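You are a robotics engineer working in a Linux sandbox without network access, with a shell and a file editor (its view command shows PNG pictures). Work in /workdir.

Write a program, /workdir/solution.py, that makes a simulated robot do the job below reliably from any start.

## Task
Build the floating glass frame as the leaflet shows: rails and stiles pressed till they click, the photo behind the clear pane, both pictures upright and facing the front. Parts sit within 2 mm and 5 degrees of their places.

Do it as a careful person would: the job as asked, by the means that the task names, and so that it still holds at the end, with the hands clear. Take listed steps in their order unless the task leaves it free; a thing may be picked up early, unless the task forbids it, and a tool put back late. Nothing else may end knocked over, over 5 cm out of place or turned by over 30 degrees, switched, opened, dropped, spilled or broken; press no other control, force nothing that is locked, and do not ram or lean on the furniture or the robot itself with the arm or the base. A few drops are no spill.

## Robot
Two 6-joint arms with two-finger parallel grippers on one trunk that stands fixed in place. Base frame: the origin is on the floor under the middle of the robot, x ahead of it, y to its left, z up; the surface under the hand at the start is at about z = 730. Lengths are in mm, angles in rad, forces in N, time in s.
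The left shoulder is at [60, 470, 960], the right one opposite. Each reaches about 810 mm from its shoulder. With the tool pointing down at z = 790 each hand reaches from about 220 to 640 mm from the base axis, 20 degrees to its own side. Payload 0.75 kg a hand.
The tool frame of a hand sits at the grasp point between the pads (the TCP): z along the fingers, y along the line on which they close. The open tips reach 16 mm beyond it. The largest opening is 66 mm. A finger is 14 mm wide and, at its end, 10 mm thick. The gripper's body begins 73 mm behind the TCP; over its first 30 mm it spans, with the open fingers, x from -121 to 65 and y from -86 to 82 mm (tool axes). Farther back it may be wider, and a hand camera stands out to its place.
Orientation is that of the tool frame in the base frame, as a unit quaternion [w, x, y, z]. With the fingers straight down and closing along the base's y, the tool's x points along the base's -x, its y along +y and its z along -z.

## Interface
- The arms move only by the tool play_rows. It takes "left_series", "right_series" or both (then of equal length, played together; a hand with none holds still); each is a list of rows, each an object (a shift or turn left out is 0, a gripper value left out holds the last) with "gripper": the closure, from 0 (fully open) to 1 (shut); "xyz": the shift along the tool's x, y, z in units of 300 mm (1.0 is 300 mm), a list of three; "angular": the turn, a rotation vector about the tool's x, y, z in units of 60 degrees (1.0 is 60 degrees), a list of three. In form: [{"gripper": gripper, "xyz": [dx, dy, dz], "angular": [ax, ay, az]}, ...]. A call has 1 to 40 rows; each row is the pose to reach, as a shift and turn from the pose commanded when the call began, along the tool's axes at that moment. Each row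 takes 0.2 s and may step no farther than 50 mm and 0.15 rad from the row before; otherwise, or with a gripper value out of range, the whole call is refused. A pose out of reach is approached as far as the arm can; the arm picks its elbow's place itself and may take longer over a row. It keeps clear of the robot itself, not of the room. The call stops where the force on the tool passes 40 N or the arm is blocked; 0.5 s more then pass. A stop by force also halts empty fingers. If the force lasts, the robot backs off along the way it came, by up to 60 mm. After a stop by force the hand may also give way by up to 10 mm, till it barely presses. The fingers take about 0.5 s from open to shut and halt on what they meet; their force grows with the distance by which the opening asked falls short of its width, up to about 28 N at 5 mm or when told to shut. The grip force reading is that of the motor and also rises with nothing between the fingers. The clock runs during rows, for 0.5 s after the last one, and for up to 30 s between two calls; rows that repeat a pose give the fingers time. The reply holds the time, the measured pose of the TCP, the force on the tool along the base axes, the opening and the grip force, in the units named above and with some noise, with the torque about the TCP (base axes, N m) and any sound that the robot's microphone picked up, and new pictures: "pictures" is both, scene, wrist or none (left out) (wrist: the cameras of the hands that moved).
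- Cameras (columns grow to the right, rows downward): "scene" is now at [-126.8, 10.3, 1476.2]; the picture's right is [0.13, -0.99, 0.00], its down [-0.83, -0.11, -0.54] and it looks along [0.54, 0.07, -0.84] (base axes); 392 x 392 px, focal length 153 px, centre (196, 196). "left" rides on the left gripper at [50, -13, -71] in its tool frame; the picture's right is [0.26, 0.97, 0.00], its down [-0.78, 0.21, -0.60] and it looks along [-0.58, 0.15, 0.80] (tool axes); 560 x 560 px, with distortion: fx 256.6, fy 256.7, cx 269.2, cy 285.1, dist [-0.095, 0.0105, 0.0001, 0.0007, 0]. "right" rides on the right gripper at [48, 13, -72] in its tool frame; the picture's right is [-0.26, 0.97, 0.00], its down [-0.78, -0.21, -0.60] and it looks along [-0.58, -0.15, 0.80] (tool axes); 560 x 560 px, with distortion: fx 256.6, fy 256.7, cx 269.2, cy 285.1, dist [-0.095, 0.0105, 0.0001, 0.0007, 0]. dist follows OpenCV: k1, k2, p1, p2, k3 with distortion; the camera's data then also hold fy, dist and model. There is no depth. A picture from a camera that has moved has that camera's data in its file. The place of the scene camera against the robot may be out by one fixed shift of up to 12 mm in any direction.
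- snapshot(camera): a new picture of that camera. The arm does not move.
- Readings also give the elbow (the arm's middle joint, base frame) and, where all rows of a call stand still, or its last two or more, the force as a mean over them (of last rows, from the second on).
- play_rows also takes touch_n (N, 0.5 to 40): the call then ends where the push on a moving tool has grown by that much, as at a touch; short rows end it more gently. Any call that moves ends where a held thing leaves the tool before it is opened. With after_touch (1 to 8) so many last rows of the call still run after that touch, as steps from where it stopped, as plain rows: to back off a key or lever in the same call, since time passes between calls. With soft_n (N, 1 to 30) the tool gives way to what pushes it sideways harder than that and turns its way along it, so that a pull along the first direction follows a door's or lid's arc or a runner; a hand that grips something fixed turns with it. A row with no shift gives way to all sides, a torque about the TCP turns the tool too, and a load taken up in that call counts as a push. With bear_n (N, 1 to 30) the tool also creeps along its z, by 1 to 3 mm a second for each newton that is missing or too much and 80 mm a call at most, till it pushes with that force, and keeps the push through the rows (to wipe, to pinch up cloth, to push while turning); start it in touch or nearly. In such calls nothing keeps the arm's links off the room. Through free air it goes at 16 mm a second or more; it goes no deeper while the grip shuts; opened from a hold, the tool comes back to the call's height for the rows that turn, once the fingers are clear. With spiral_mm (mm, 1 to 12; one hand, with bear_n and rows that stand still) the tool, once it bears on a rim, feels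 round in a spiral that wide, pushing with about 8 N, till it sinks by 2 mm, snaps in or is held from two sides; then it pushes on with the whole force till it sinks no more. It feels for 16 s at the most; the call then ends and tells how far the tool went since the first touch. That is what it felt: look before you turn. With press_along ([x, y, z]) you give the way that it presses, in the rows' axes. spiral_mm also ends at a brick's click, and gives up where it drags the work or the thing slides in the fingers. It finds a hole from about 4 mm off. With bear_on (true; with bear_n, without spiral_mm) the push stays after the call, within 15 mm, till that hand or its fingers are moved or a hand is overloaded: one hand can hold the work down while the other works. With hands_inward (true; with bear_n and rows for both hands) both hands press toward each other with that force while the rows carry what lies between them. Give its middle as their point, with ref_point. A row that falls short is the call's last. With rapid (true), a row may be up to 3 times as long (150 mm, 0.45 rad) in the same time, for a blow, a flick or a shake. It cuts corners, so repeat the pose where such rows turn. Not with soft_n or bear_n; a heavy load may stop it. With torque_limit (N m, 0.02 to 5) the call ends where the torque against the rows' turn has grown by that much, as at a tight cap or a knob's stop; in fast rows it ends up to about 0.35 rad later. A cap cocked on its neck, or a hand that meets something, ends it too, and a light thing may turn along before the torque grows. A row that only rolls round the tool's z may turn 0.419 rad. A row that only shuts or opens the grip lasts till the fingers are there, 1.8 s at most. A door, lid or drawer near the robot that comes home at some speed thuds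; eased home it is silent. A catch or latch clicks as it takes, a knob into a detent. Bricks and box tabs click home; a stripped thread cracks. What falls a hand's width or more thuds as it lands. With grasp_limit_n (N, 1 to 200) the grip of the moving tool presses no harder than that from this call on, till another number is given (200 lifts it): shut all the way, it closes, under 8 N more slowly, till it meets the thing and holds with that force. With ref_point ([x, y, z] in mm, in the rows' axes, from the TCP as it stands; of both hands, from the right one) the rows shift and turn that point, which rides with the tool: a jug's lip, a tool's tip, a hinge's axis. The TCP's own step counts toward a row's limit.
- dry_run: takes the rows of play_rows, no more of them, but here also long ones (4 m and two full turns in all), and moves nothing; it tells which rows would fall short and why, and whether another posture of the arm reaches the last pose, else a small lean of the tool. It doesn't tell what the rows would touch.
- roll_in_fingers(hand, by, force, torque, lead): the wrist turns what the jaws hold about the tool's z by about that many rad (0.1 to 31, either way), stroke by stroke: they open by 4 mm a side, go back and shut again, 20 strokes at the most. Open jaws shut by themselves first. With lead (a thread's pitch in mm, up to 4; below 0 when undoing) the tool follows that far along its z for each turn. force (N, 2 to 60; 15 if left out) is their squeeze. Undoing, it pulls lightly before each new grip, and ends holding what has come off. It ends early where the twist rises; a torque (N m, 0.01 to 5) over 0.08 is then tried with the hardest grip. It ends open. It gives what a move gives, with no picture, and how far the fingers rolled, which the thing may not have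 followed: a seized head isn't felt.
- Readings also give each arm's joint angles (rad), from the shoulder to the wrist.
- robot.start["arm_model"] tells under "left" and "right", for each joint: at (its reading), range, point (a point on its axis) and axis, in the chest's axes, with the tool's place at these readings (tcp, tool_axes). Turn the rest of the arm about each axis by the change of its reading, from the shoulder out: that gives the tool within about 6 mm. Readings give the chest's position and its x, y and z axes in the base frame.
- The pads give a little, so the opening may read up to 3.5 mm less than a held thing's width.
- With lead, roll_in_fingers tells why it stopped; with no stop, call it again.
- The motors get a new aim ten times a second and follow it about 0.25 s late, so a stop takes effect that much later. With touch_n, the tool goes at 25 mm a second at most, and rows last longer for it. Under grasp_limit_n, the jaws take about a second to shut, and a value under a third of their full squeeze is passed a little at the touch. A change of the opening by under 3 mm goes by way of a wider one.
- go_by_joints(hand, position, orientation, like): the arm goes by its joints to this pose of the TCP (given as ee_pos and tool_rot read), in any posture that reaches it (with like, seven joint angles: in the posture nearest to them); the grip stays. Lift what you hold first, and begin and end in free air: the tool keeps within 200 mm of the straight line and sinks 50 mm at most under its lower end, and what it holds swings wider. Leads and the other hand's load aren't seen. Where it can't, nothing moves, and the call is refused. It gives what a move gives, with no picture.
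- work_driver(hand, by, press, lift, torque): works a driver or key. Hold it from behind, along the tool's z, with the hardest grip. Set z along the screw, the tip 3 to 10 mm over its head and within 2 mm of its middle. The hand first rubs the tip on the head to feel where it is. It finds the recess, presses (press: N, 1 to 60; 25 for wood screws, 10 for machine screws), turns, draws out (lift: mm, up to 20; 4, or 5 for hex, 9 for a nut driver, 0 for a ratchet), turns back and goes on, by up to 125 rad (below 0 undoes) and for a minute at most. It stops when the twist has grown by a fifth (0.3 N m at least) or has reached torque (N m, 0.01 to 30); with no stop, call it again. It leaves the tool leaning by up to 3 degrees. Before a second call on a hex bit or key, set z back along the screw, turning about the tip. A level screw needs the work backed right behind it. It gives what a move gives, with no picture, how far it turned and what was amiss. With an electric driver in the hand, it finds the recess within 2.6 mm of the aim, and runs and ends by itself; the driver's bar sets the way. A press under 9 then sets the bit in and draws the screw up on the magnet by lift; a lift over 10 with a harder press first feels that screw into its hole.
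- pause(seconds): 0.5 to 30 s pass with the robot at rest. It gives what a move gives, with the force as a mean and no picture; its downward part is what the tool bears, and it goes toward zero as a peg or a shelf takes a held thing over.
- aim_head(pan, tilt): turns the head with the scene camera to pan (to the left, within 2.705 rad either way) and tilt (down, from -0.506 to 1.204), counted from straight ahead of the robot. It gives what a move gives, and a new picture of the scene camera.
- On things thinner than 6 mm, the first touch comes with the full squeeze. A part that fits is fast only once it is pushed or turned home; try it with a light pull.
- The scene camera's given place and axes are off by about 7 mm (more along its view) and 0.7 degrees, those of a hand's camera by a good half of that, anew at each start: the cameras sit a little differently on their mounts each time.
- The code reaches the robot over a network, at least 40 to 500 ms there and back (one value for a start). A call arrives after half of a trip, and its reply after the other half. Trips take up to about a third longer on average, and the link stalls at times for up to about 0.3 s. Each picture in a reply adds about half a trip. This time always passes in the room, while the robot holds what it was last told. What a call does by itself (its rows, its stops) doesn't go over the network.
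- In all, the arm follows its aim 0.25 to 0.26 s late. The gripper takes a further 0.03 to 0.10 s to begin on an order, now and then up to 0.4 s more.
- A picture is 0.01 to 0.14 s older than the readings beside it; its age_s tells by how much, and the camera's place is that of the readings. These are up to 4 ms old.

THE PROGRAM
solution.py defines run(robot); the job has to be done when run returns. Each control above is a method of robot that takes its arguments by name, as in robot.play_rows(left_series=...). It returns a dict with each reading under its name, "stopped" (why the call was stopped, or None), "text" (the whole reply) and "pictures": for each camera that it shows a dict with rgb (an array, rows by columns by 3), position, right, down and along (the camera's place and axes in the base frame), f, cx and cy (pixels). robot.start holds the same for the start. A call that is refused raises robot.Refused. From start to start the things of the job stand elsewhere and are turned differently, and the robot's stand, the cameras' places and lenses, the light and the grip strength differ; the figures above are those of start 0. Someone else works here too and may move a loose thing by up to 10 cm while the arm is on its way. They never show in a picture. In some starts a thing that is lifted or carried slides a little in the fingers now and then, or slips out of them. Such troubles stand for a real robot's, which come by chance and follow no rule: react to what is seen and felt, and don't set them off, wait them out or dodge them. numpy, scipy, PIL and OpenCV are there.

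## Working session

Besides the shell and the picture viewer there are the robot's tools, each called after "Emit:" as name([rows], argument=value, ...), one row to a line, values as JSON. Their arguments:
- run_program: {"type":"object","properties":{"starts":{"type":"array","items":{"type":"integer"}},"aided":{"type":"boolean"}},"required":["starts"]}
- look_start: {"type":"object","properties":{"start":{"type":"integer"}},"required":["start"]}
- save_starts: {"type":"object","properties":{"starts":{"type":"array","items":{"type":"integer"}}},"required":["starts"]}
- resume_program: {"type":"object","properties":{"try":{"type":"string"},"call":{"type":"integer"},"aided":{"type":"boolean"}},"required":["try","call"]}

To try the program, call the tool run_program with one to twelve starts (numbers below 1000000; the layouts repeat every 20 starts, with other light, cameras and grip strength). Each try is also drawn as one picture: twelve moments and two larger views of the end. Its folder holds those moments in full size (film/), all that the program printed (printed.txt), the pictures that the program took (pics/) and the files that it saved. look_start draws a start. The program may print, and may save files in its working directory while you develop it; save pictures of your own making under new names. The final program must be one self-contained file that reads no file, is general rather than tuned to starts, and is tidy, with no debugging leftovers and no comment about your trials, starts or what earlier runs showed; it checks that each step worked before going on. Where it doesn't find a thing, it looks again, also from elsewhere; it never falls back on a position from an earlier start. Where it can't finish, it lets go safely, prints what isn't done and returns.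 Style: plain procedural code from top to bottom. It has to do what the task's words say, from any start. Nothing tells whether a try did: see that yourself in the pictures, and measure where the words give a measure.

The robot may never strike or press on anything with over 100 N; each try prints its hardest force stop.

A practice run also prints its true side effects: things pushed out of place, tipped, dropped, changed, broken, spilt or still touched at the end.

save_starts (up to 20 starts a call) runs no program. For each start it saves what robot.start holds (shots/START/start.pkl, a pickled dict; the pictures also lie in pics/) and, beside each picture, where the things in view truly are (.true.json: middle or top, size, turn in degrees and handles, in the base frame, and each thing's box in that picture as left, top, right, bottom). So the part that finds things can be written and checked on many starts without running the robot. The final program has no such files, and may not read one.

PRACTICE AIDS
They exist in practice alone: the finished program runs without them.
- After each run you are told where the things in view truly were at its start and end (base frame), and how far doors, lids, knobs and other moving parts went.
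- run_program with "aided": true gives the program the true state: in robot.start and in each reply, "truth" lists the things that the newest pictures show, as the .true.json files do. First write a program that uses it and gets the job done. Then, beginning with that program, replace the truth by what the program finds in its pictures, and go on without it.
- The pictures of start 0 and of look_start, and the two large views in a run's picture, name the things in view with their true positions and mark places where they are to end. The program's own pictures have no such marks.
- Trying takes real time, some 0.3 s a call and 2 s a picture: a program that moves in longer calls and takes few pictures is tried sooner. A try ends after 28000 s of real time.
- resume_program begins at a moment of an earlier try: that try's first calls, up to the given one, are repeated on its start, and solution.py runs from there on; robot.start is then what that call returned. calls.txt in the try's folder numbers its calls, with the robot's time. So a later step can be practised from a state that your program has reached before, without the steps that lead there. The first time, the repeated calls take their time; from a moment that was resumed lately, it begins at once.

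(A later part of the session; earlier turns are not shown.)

View /workdir/pics/a.png

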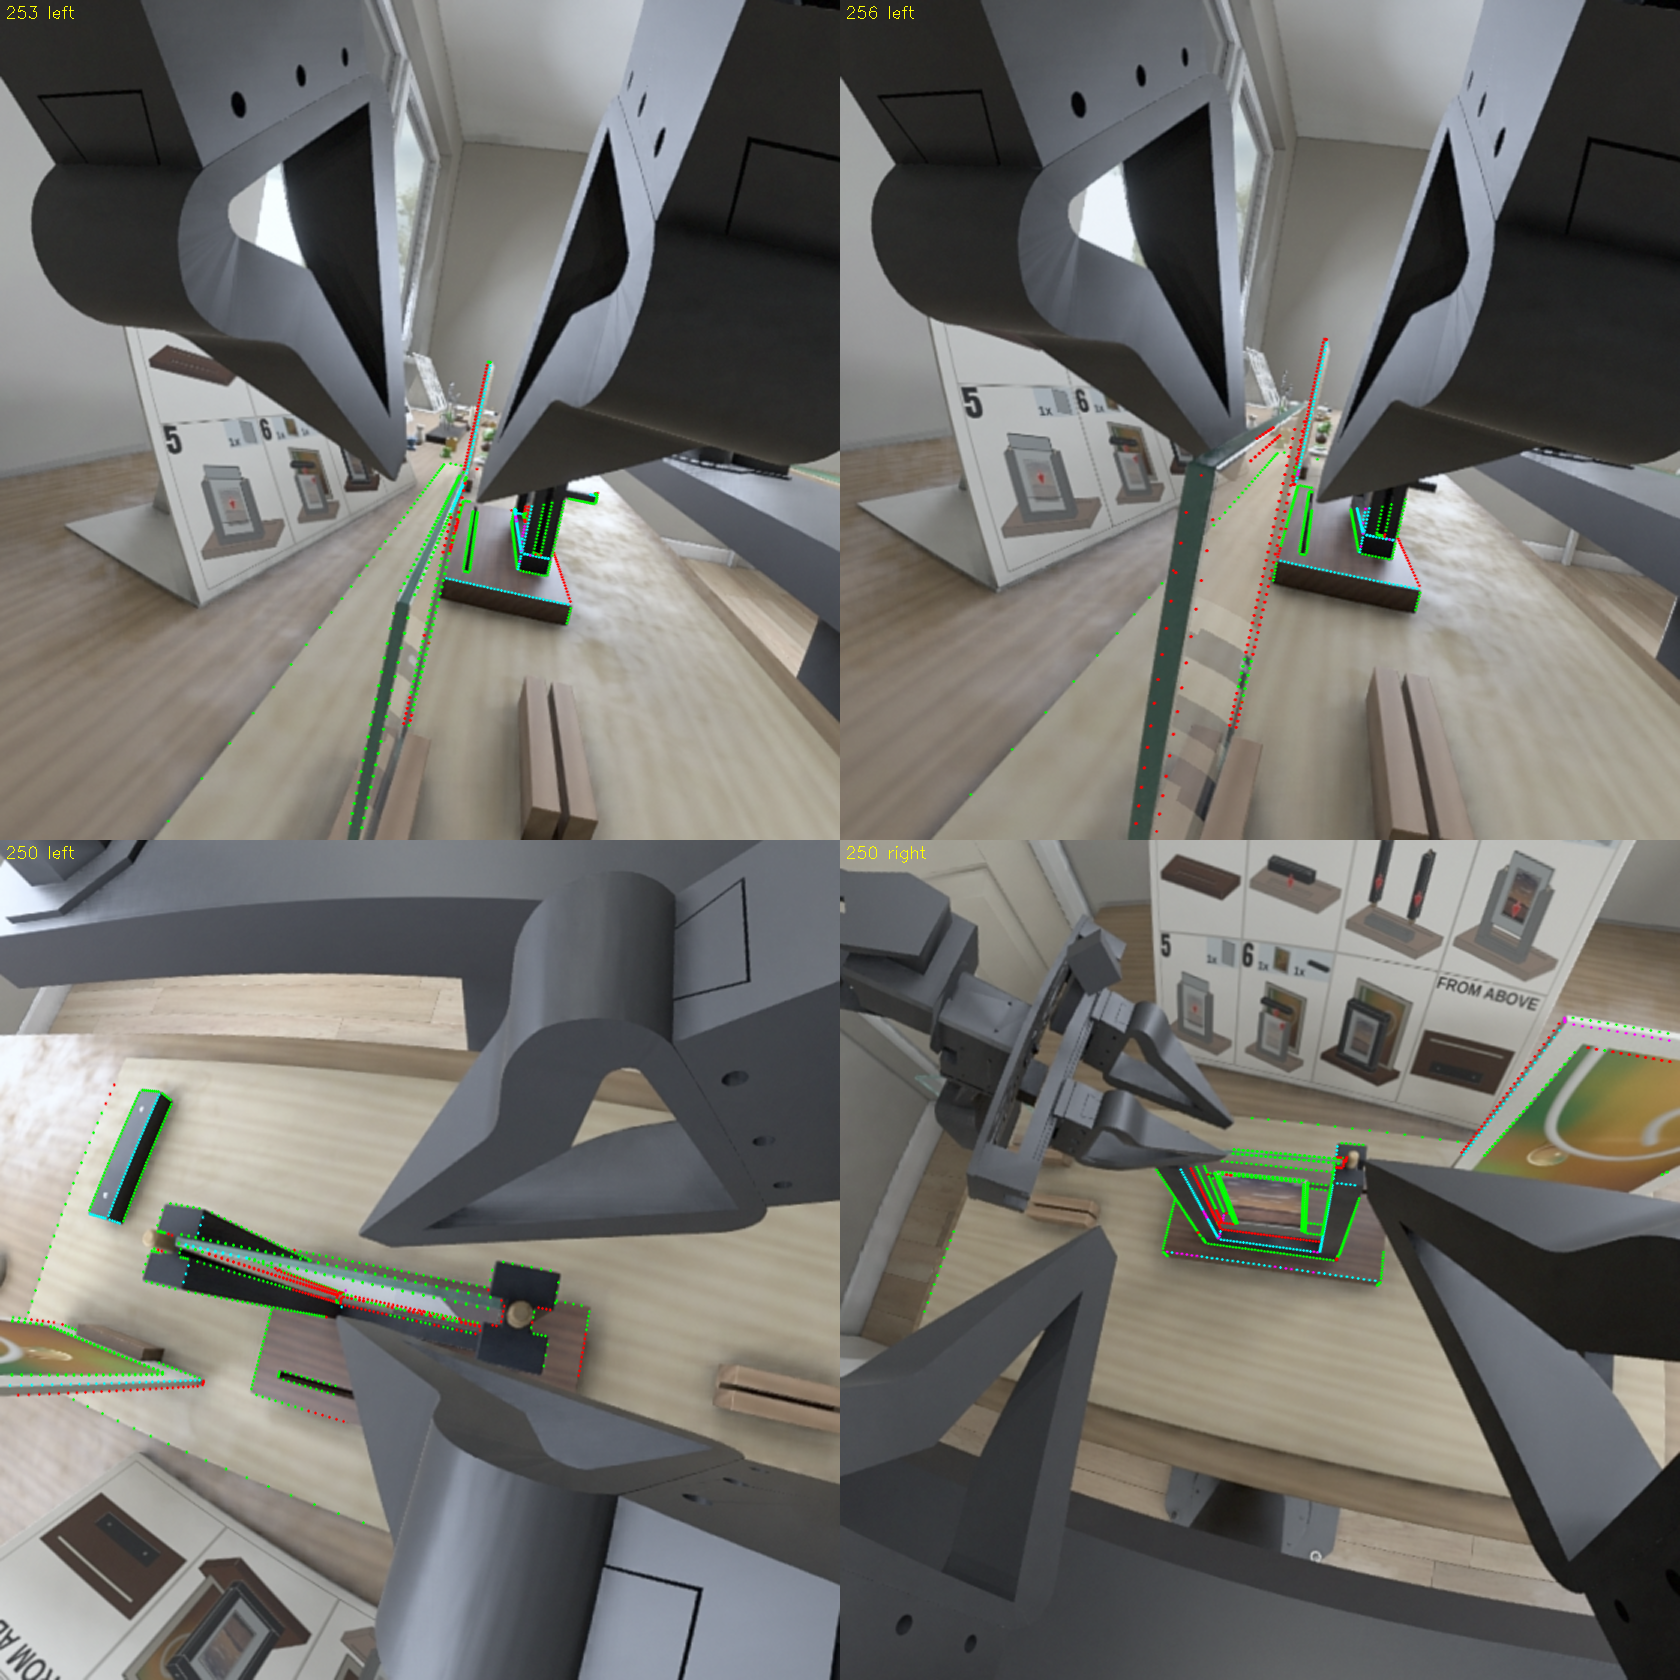

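```bash
cd /workdir && wc -l src/*.py && cat src/1geo.py src/2shapes.py
```

```text
   72 src/1geo.py
  133 src/2shapes.py
  248 src/3vis.py
  365 src/4arm.py
  271 src/5see.py
  345 src/6act.py
   26 src/7main.py
 1460 total
"""Builds the floating glass frame with two arms.

Every part is found by fitting its shape to the edges in the hand cameras' pictures. The same fits teach the program
how far each arm truly is from its readings. One hand carries a part while the other hand's camera watches it.
Lengths are in mm; poses are 4 x 4 matrices in a frame that is tied to the plinth and lies near the base frame."""
import functools
import itertools

import cv2
import numpy as np
from scipy.spatial.transform import Rotation

# ---------------------------------------------------------------- poses

X, Y, Z = np.eye(3)
HANDS = ("left", "right")
OTHER = {"left": "right", "right": "left"}
RNG = np.random.default_rng(0)


def pose(p=(0, 0, 0), R=None):
    T = np.eye(4)
    T[:3, 3] = p
    if R is not None:
        T[:3, :3] = R
    return T


def shift(x=0.0, y=0.0, z=0.0):
    return pose((x, y, z))


def from_twist(d):
    return pose(d[:3], cv2.Rodrigues(np.array(d[3:], float))[0])


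def twist(T):
    return np.r_[T[:3, 3], Rotation.from_matrix(T[:3, :3]).as_rotvec()]


def turn(axis, degrees):
    return pose(R=cv2.Rodrigues(np.radians(degrees) * axis)[0])


def inv(T):
    return pose(-T[:3, :3].T @ T[:3, 3], T[:3, :3].T)


def apply(T, points):
    return np.asarray(points, float) @ T[:3, :3].T + T[:3, 3]


def unit(v):
    return v / np.maximum(np.linalg.norm(v, axis=-1, keepdims=True), 1e-9)


def apart(A, B):
    """Distance (mm) and angle (degrees) between two poses."""
    cosine = (np.sum(A[:3, :3] * B[:3, :3]) - 1) / 2
    return np.linalg.norm(A[:3, 3] - B[:3, 3]), np.degrees(np.arccos(np.clip(cosine, -1, 1)))


def aim(azimuth, tilt, roll=0.0):
    """Tool orientation: straight down, leaned by tilt toward azimuth, rolled about its own axis."""
    return turn(Z, azimuth) @ turn(Y, 180 - tilt) @ turn(Z, roll)


def spread(mm, degrees, T=np.eye(4)):
    """Covariance of the pose T, in its own axes, from deviations along and about the world's axes."""
    axes = np.kron(np.eye(2), T[:3, :3])
    return axes.T @ np.diag(np.r_[np.ones(3) * mm, np.radians(np.ones(3) * degrees)] ** 2 + 1e-10) @ axes


# ---------------------------------------------------------------- shapes

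UNKNOWN, BOARD, WALNUT, BLACK, PALE, WHITE, GLASS, STAND, HOLLOW, PRINT, HAND = range(11)
COLOURS = np.log([[135, 118, 100], [205, 175, 125], [125, 75, 55], [42, 42, 46], [215, 170, 105], [215, 212, 205],
                  [110, 165, 145], [150, 105, 70], [18, 14, 12], [130, 95, 60], [35, 35, 35]])
FAINT = np.zeros((len(COLOURS),) * 2, bool)    # pairs of materials whose common edge often does not show
FAINT[[BLACK, PALE, PALE, WHITE, GLASS], [HOLLOW, BOARD, UNKNOWN, UNKNOWN, UNKNOWN]] = True
CORNER_PAIRS = [(a, b) for a in range(8) for b in range(a) if bin(a ^ b).count("1") == 1]
FACES = np.array([(0, 1, 3), (4, 7, 5), (0, 5, 1), (2, 3, 7), (0, 2, 6), (1, 7, 3)])


def box(x0, x1, y0, y1, z0, z1):
    return np.array(list(itertools.product((x0, x1), (y0, y1), (z0, z1))), float)


def wedge(z0, rect0, z1, rect1):
    """Corners of a solid that runs from one rectangle (x0, x1, y0, y1) to another."""
    corners = box(*rect0, z0, z1)
    corners[1::2] = box(*rect1, z0, z1)[1::2]
    return corners


def cut(blocks, hole):
    """The boxes that remain when a box is taken out of some boxes."""
    rest = []
    for block in blocks:
        lo, hi = block[0].copy(), block[7].copy()
        if (hole[0] >= hi).any() or (hole[7] <= lo).any():
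            rest.append(block)
            continue
        for k in range(3):
            for end, limit, other in ((lo, hole[0, k], hi), (hi, hole[7, k], lo)):
                if lo[k] < limit < hi[k]:
                    far = other.copy()
                    far[k] = limit
                    rest.append(box(*np.sort([end, far], axis=0).T.ravel()))
                    end[k] = limit
    return rest


def planes_of(solids):
    """The six outward planes (normal, offset) of each solid."""
    solids = np.array(solids)
    a, b, c = (solids[:, FACES[:, k]] for k in range(3))
    normals = unit(np.cross(b - a, c - a))
    normals *= np.sign(np.sum(normals * (a - solids.mean(1, keepdims=True)), axis=2, keepdims=True))
    return np.concatenate([normals, np.sum(normals * a, axis=2, keepdims=True)], axis=2)


def shape(solids, holes=(), pins=(), pitch=3.0, bulk=None):
    """A rigid thing: solids as (corners, material), box holes in the first solid, round pins along z.

    bulk lists the solids to keep clear of, where they differ from what is seen."""
    main = [solids[0][0]]
    for hole in holes:
        main = cut(main, hole)
    rods = [(box(x - .8 * r, x + .8 * r, y - .8 * r, y + .8 * r, z0, z1), PALE) for x, y, z0, z1, r in pins]
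    blocks = [(corners, solids[0][1]) for corners in main] + list(solids[1:]) + rods
    outlined = [corners for corners, material in solids if material not in (HAND, STAND)] + list(holes)
    lines = [(c[a], c[b], 0.0) for c in outlined for a, b in CORNER_PAIRS]
    lines += [(np.array([x, y, z0]), np.array([x, y, z1]), side * r) for x, y, z0, z1, r in pins for side in (-1, 1)]
    samples = [np.zeros((0, 8))]
    for k, (a, b, radius) in enumerate(lines):
        length = np.linalg.norm(b - a)
        if length > 4:
            n = int(np.clip(length / pitch, 4, 40))
            samples.append(np.c_[np.linspace(a, b, n + 2)[1:-1], np.tile([*(b - a) / length, radius, k], (n, 1))])
    samples = np.vstack(samples)
    return {"planes": planes_of([c for c, _ in blocks]), "materials": np.array([m for _, m in blocks]),
            "hollow": solids[0][0][[0, 7]] if holes else None, "bulk": bulk or [c for c, _ in list(solids) + rods],
            "points": samples[:, :3], "tangents": samples[:, 3:6], "radii": samples[:, 6],
            "lines": samples[:, 7].astype(int)}


def hand_solids(opening, grow=0.0):
    """The gripper in its tool frame: fingers, slider, wrist, camera and the housing opposite the camera."""
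    sections = [(16 + grow, (-1, 9, 0, 1.5)), (-35, (-21, 19, 4, 25)), (-47, (-27, 27, 6, 28)), (-75, (-28, 27, 8, 29))]
    sections = [(z, np.add(rect, [-grow, grow, -grow, grow])) for z, rect in sections]
    fingers = [(wedge(*b, *a) + [0, opening / 2, 0]) * [1, side, 1]
               for side in (-1, 1) for a, b in zip(sections, sections[1:])]
    return fingers + [box(-32, 28, -90, 90, -109, -69), box(-50, 45, -45, 45, -235, -105),
                      box(24, 70, -40, 40, -125, -60), box(-126, -45, -32, 32, -150, -77)]


def finger_shape(side):
    return shape([(wedge(-28, (-16.4, 17.5, 3.85, 20.6), 16, (-1.2, 8.8, -.15, 1.25)) * [1, side, 1], BLACK),
                  (wedge(-60, (-34, 31, 4, 32), -24, (-23, 20, 2, 25)) * [1, side, 1], HAND)], pitch=1.5)


# ---------------------------------------------------------------- the kit

BOARD_TOP, PLINTH_HEIGHT, POCKET_DEPTH, SLOT_DEPTH = 739, 20, 7, 8
RAIL_HEIGHT, STILE_LENGTH, GROOVE_DEPTH, TENON_LENGTH, DOWEL_LENGTH, PANE_HEIGHT = 24, 137, 5, 12, 10, 146
STANDS = {"photo pane": (19.7, 240), "clear pane": (94.7, 300), "backdrop": (115, -255)}    # on the parts board
RIMS = [(box(-1.5, 1.5, -52.5, 52.5, PANE_HEIGHT - .1, PANE_HEIGHT), GLASS),
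        (box(-1.5, 1.5, -52.5, 52.5, 0, .1), GLASS),
        (box(-1.5, 1.5, -52.5, -52.4, 0, PANE_HEIGHT), GLASS), (box(-1.5, 1.5, 52.4, 52.5, 0, PANE_HEIGHT), GLASS)]
PANE = [box(-1.5, 1.5, -52.5, 52.5, 0, PANE_HEIGHT)]
STILE = shape([(box(-14, 14, -9, 9, 0, STILE_LENGTH), BLACK), (box(-7.8, 7.8, -3.8, 3.8, -TENON_LENGTH, 0), PALE)],
              [box(-3.5, 3.5, 4, 9, 0, STILE_LENGTH), box(-3.5, 3.5, -9, -4, 0, STILE_LENGTH)],
              [(0, 0, STILE_LENGTH, STILE_LENGTH + DOWEL_LENGTH - 2, 3)])
SHAPES = {
    "board": shape([(box(-175, 175, -400, 400, -9, 0), BOARD)] +
                   [(box(x - 14, x + 14, y - 38, y + 38, 0, 22), STAND) for x, y in STANDS.values()], pitch=12),
    "plinth": shape([(box(-55, 55, -110, 110, -PLINTH_HEIGHT, 0), WALNUT)],
                    [box(-40.5, -11.5, -66.5, 66.5, -POCKET_DEPTH, 0), box(33.2, 39.2, -91, 91, -SLOT_DEPTH, 0)]),
    "bottom rail": shape([(box(-14, 14, -66, 66, 0, RAIL_HEIGHT), BLACK)],
                         [box(-3.5, 3.5, -52.8, 52.8, RAIL_HEIGHT - GROOVE_DEPTH, RAIL_HEIGHT),
                          box(-8.4, 8.4, 52.8, 61.4, 11, RAIL_HEIGHT), box(-8.4, 8.4, -61.4, -52.8, 11, RAIL_HEIGHT)]),
    "first stile": STILE,
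    "second stile": STILE,
    "photo pane": shape(RIMS + [(box(-1.7, -1.3, -32, 32, 25, 121), WHITE),
                                (box(-1.75, -1.7, -29.5, 29.5, 27.5, 118.5), PRINT)], bulk=PANE),
    "clear pane": shape(RIMS, bulk=PANE),
    "top rail": shape([(box(-14, 14, -66, 66, 0, 16), BLACK)]),
    "backdrop": shape([(box(-2.5, 2.5, -90, 90, 0, 215), WHITE), (box(-2.55, -2.5, -73, 73, 22, 201), PRINT)], pitch=5),
}
POCKET = shift(-26, 0, -POCKET_DEPTH)
PLACES = {    # on the plinth
    "bottom rail": POCKET,
    "first stile": POCKET @ shift(0, 57, RAIL_HEIGHT),
    "second stile": POCKET @ shift(0, -57, RAIL_HEIGHT),
    "photo pane": POCKET @ shift(1.75, 0, RAIL_HEIGHT - GROOVE_DEPTH),
    "clear pane": POCKET @ shift(-1.75, 0, RAIL_HEIGHT - GROOVE_DEPTH),
    "top rail": POCKET @ shift(0, 0, RAIL_HEIGHT + STILE_LENGTH),
    "backdrop": shift(36.2, 0, -SLOT_DEPTH),
}
STILES, RAILS = ("first stile", "second stile"), ("bottom rail", "top rail")
PANES = ("photo pane", "clear pane")
LYING = [(SHAPES[name], np.eye(4)) for name in RAILS]    # how black parts lie, lengthwise along y about their middle
LYING.append((STILE, shift(z=14) @ turn(Z, 90) @ turn(Y, -90) @ shift(z=-STILE_LENGTH / 2)))
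```

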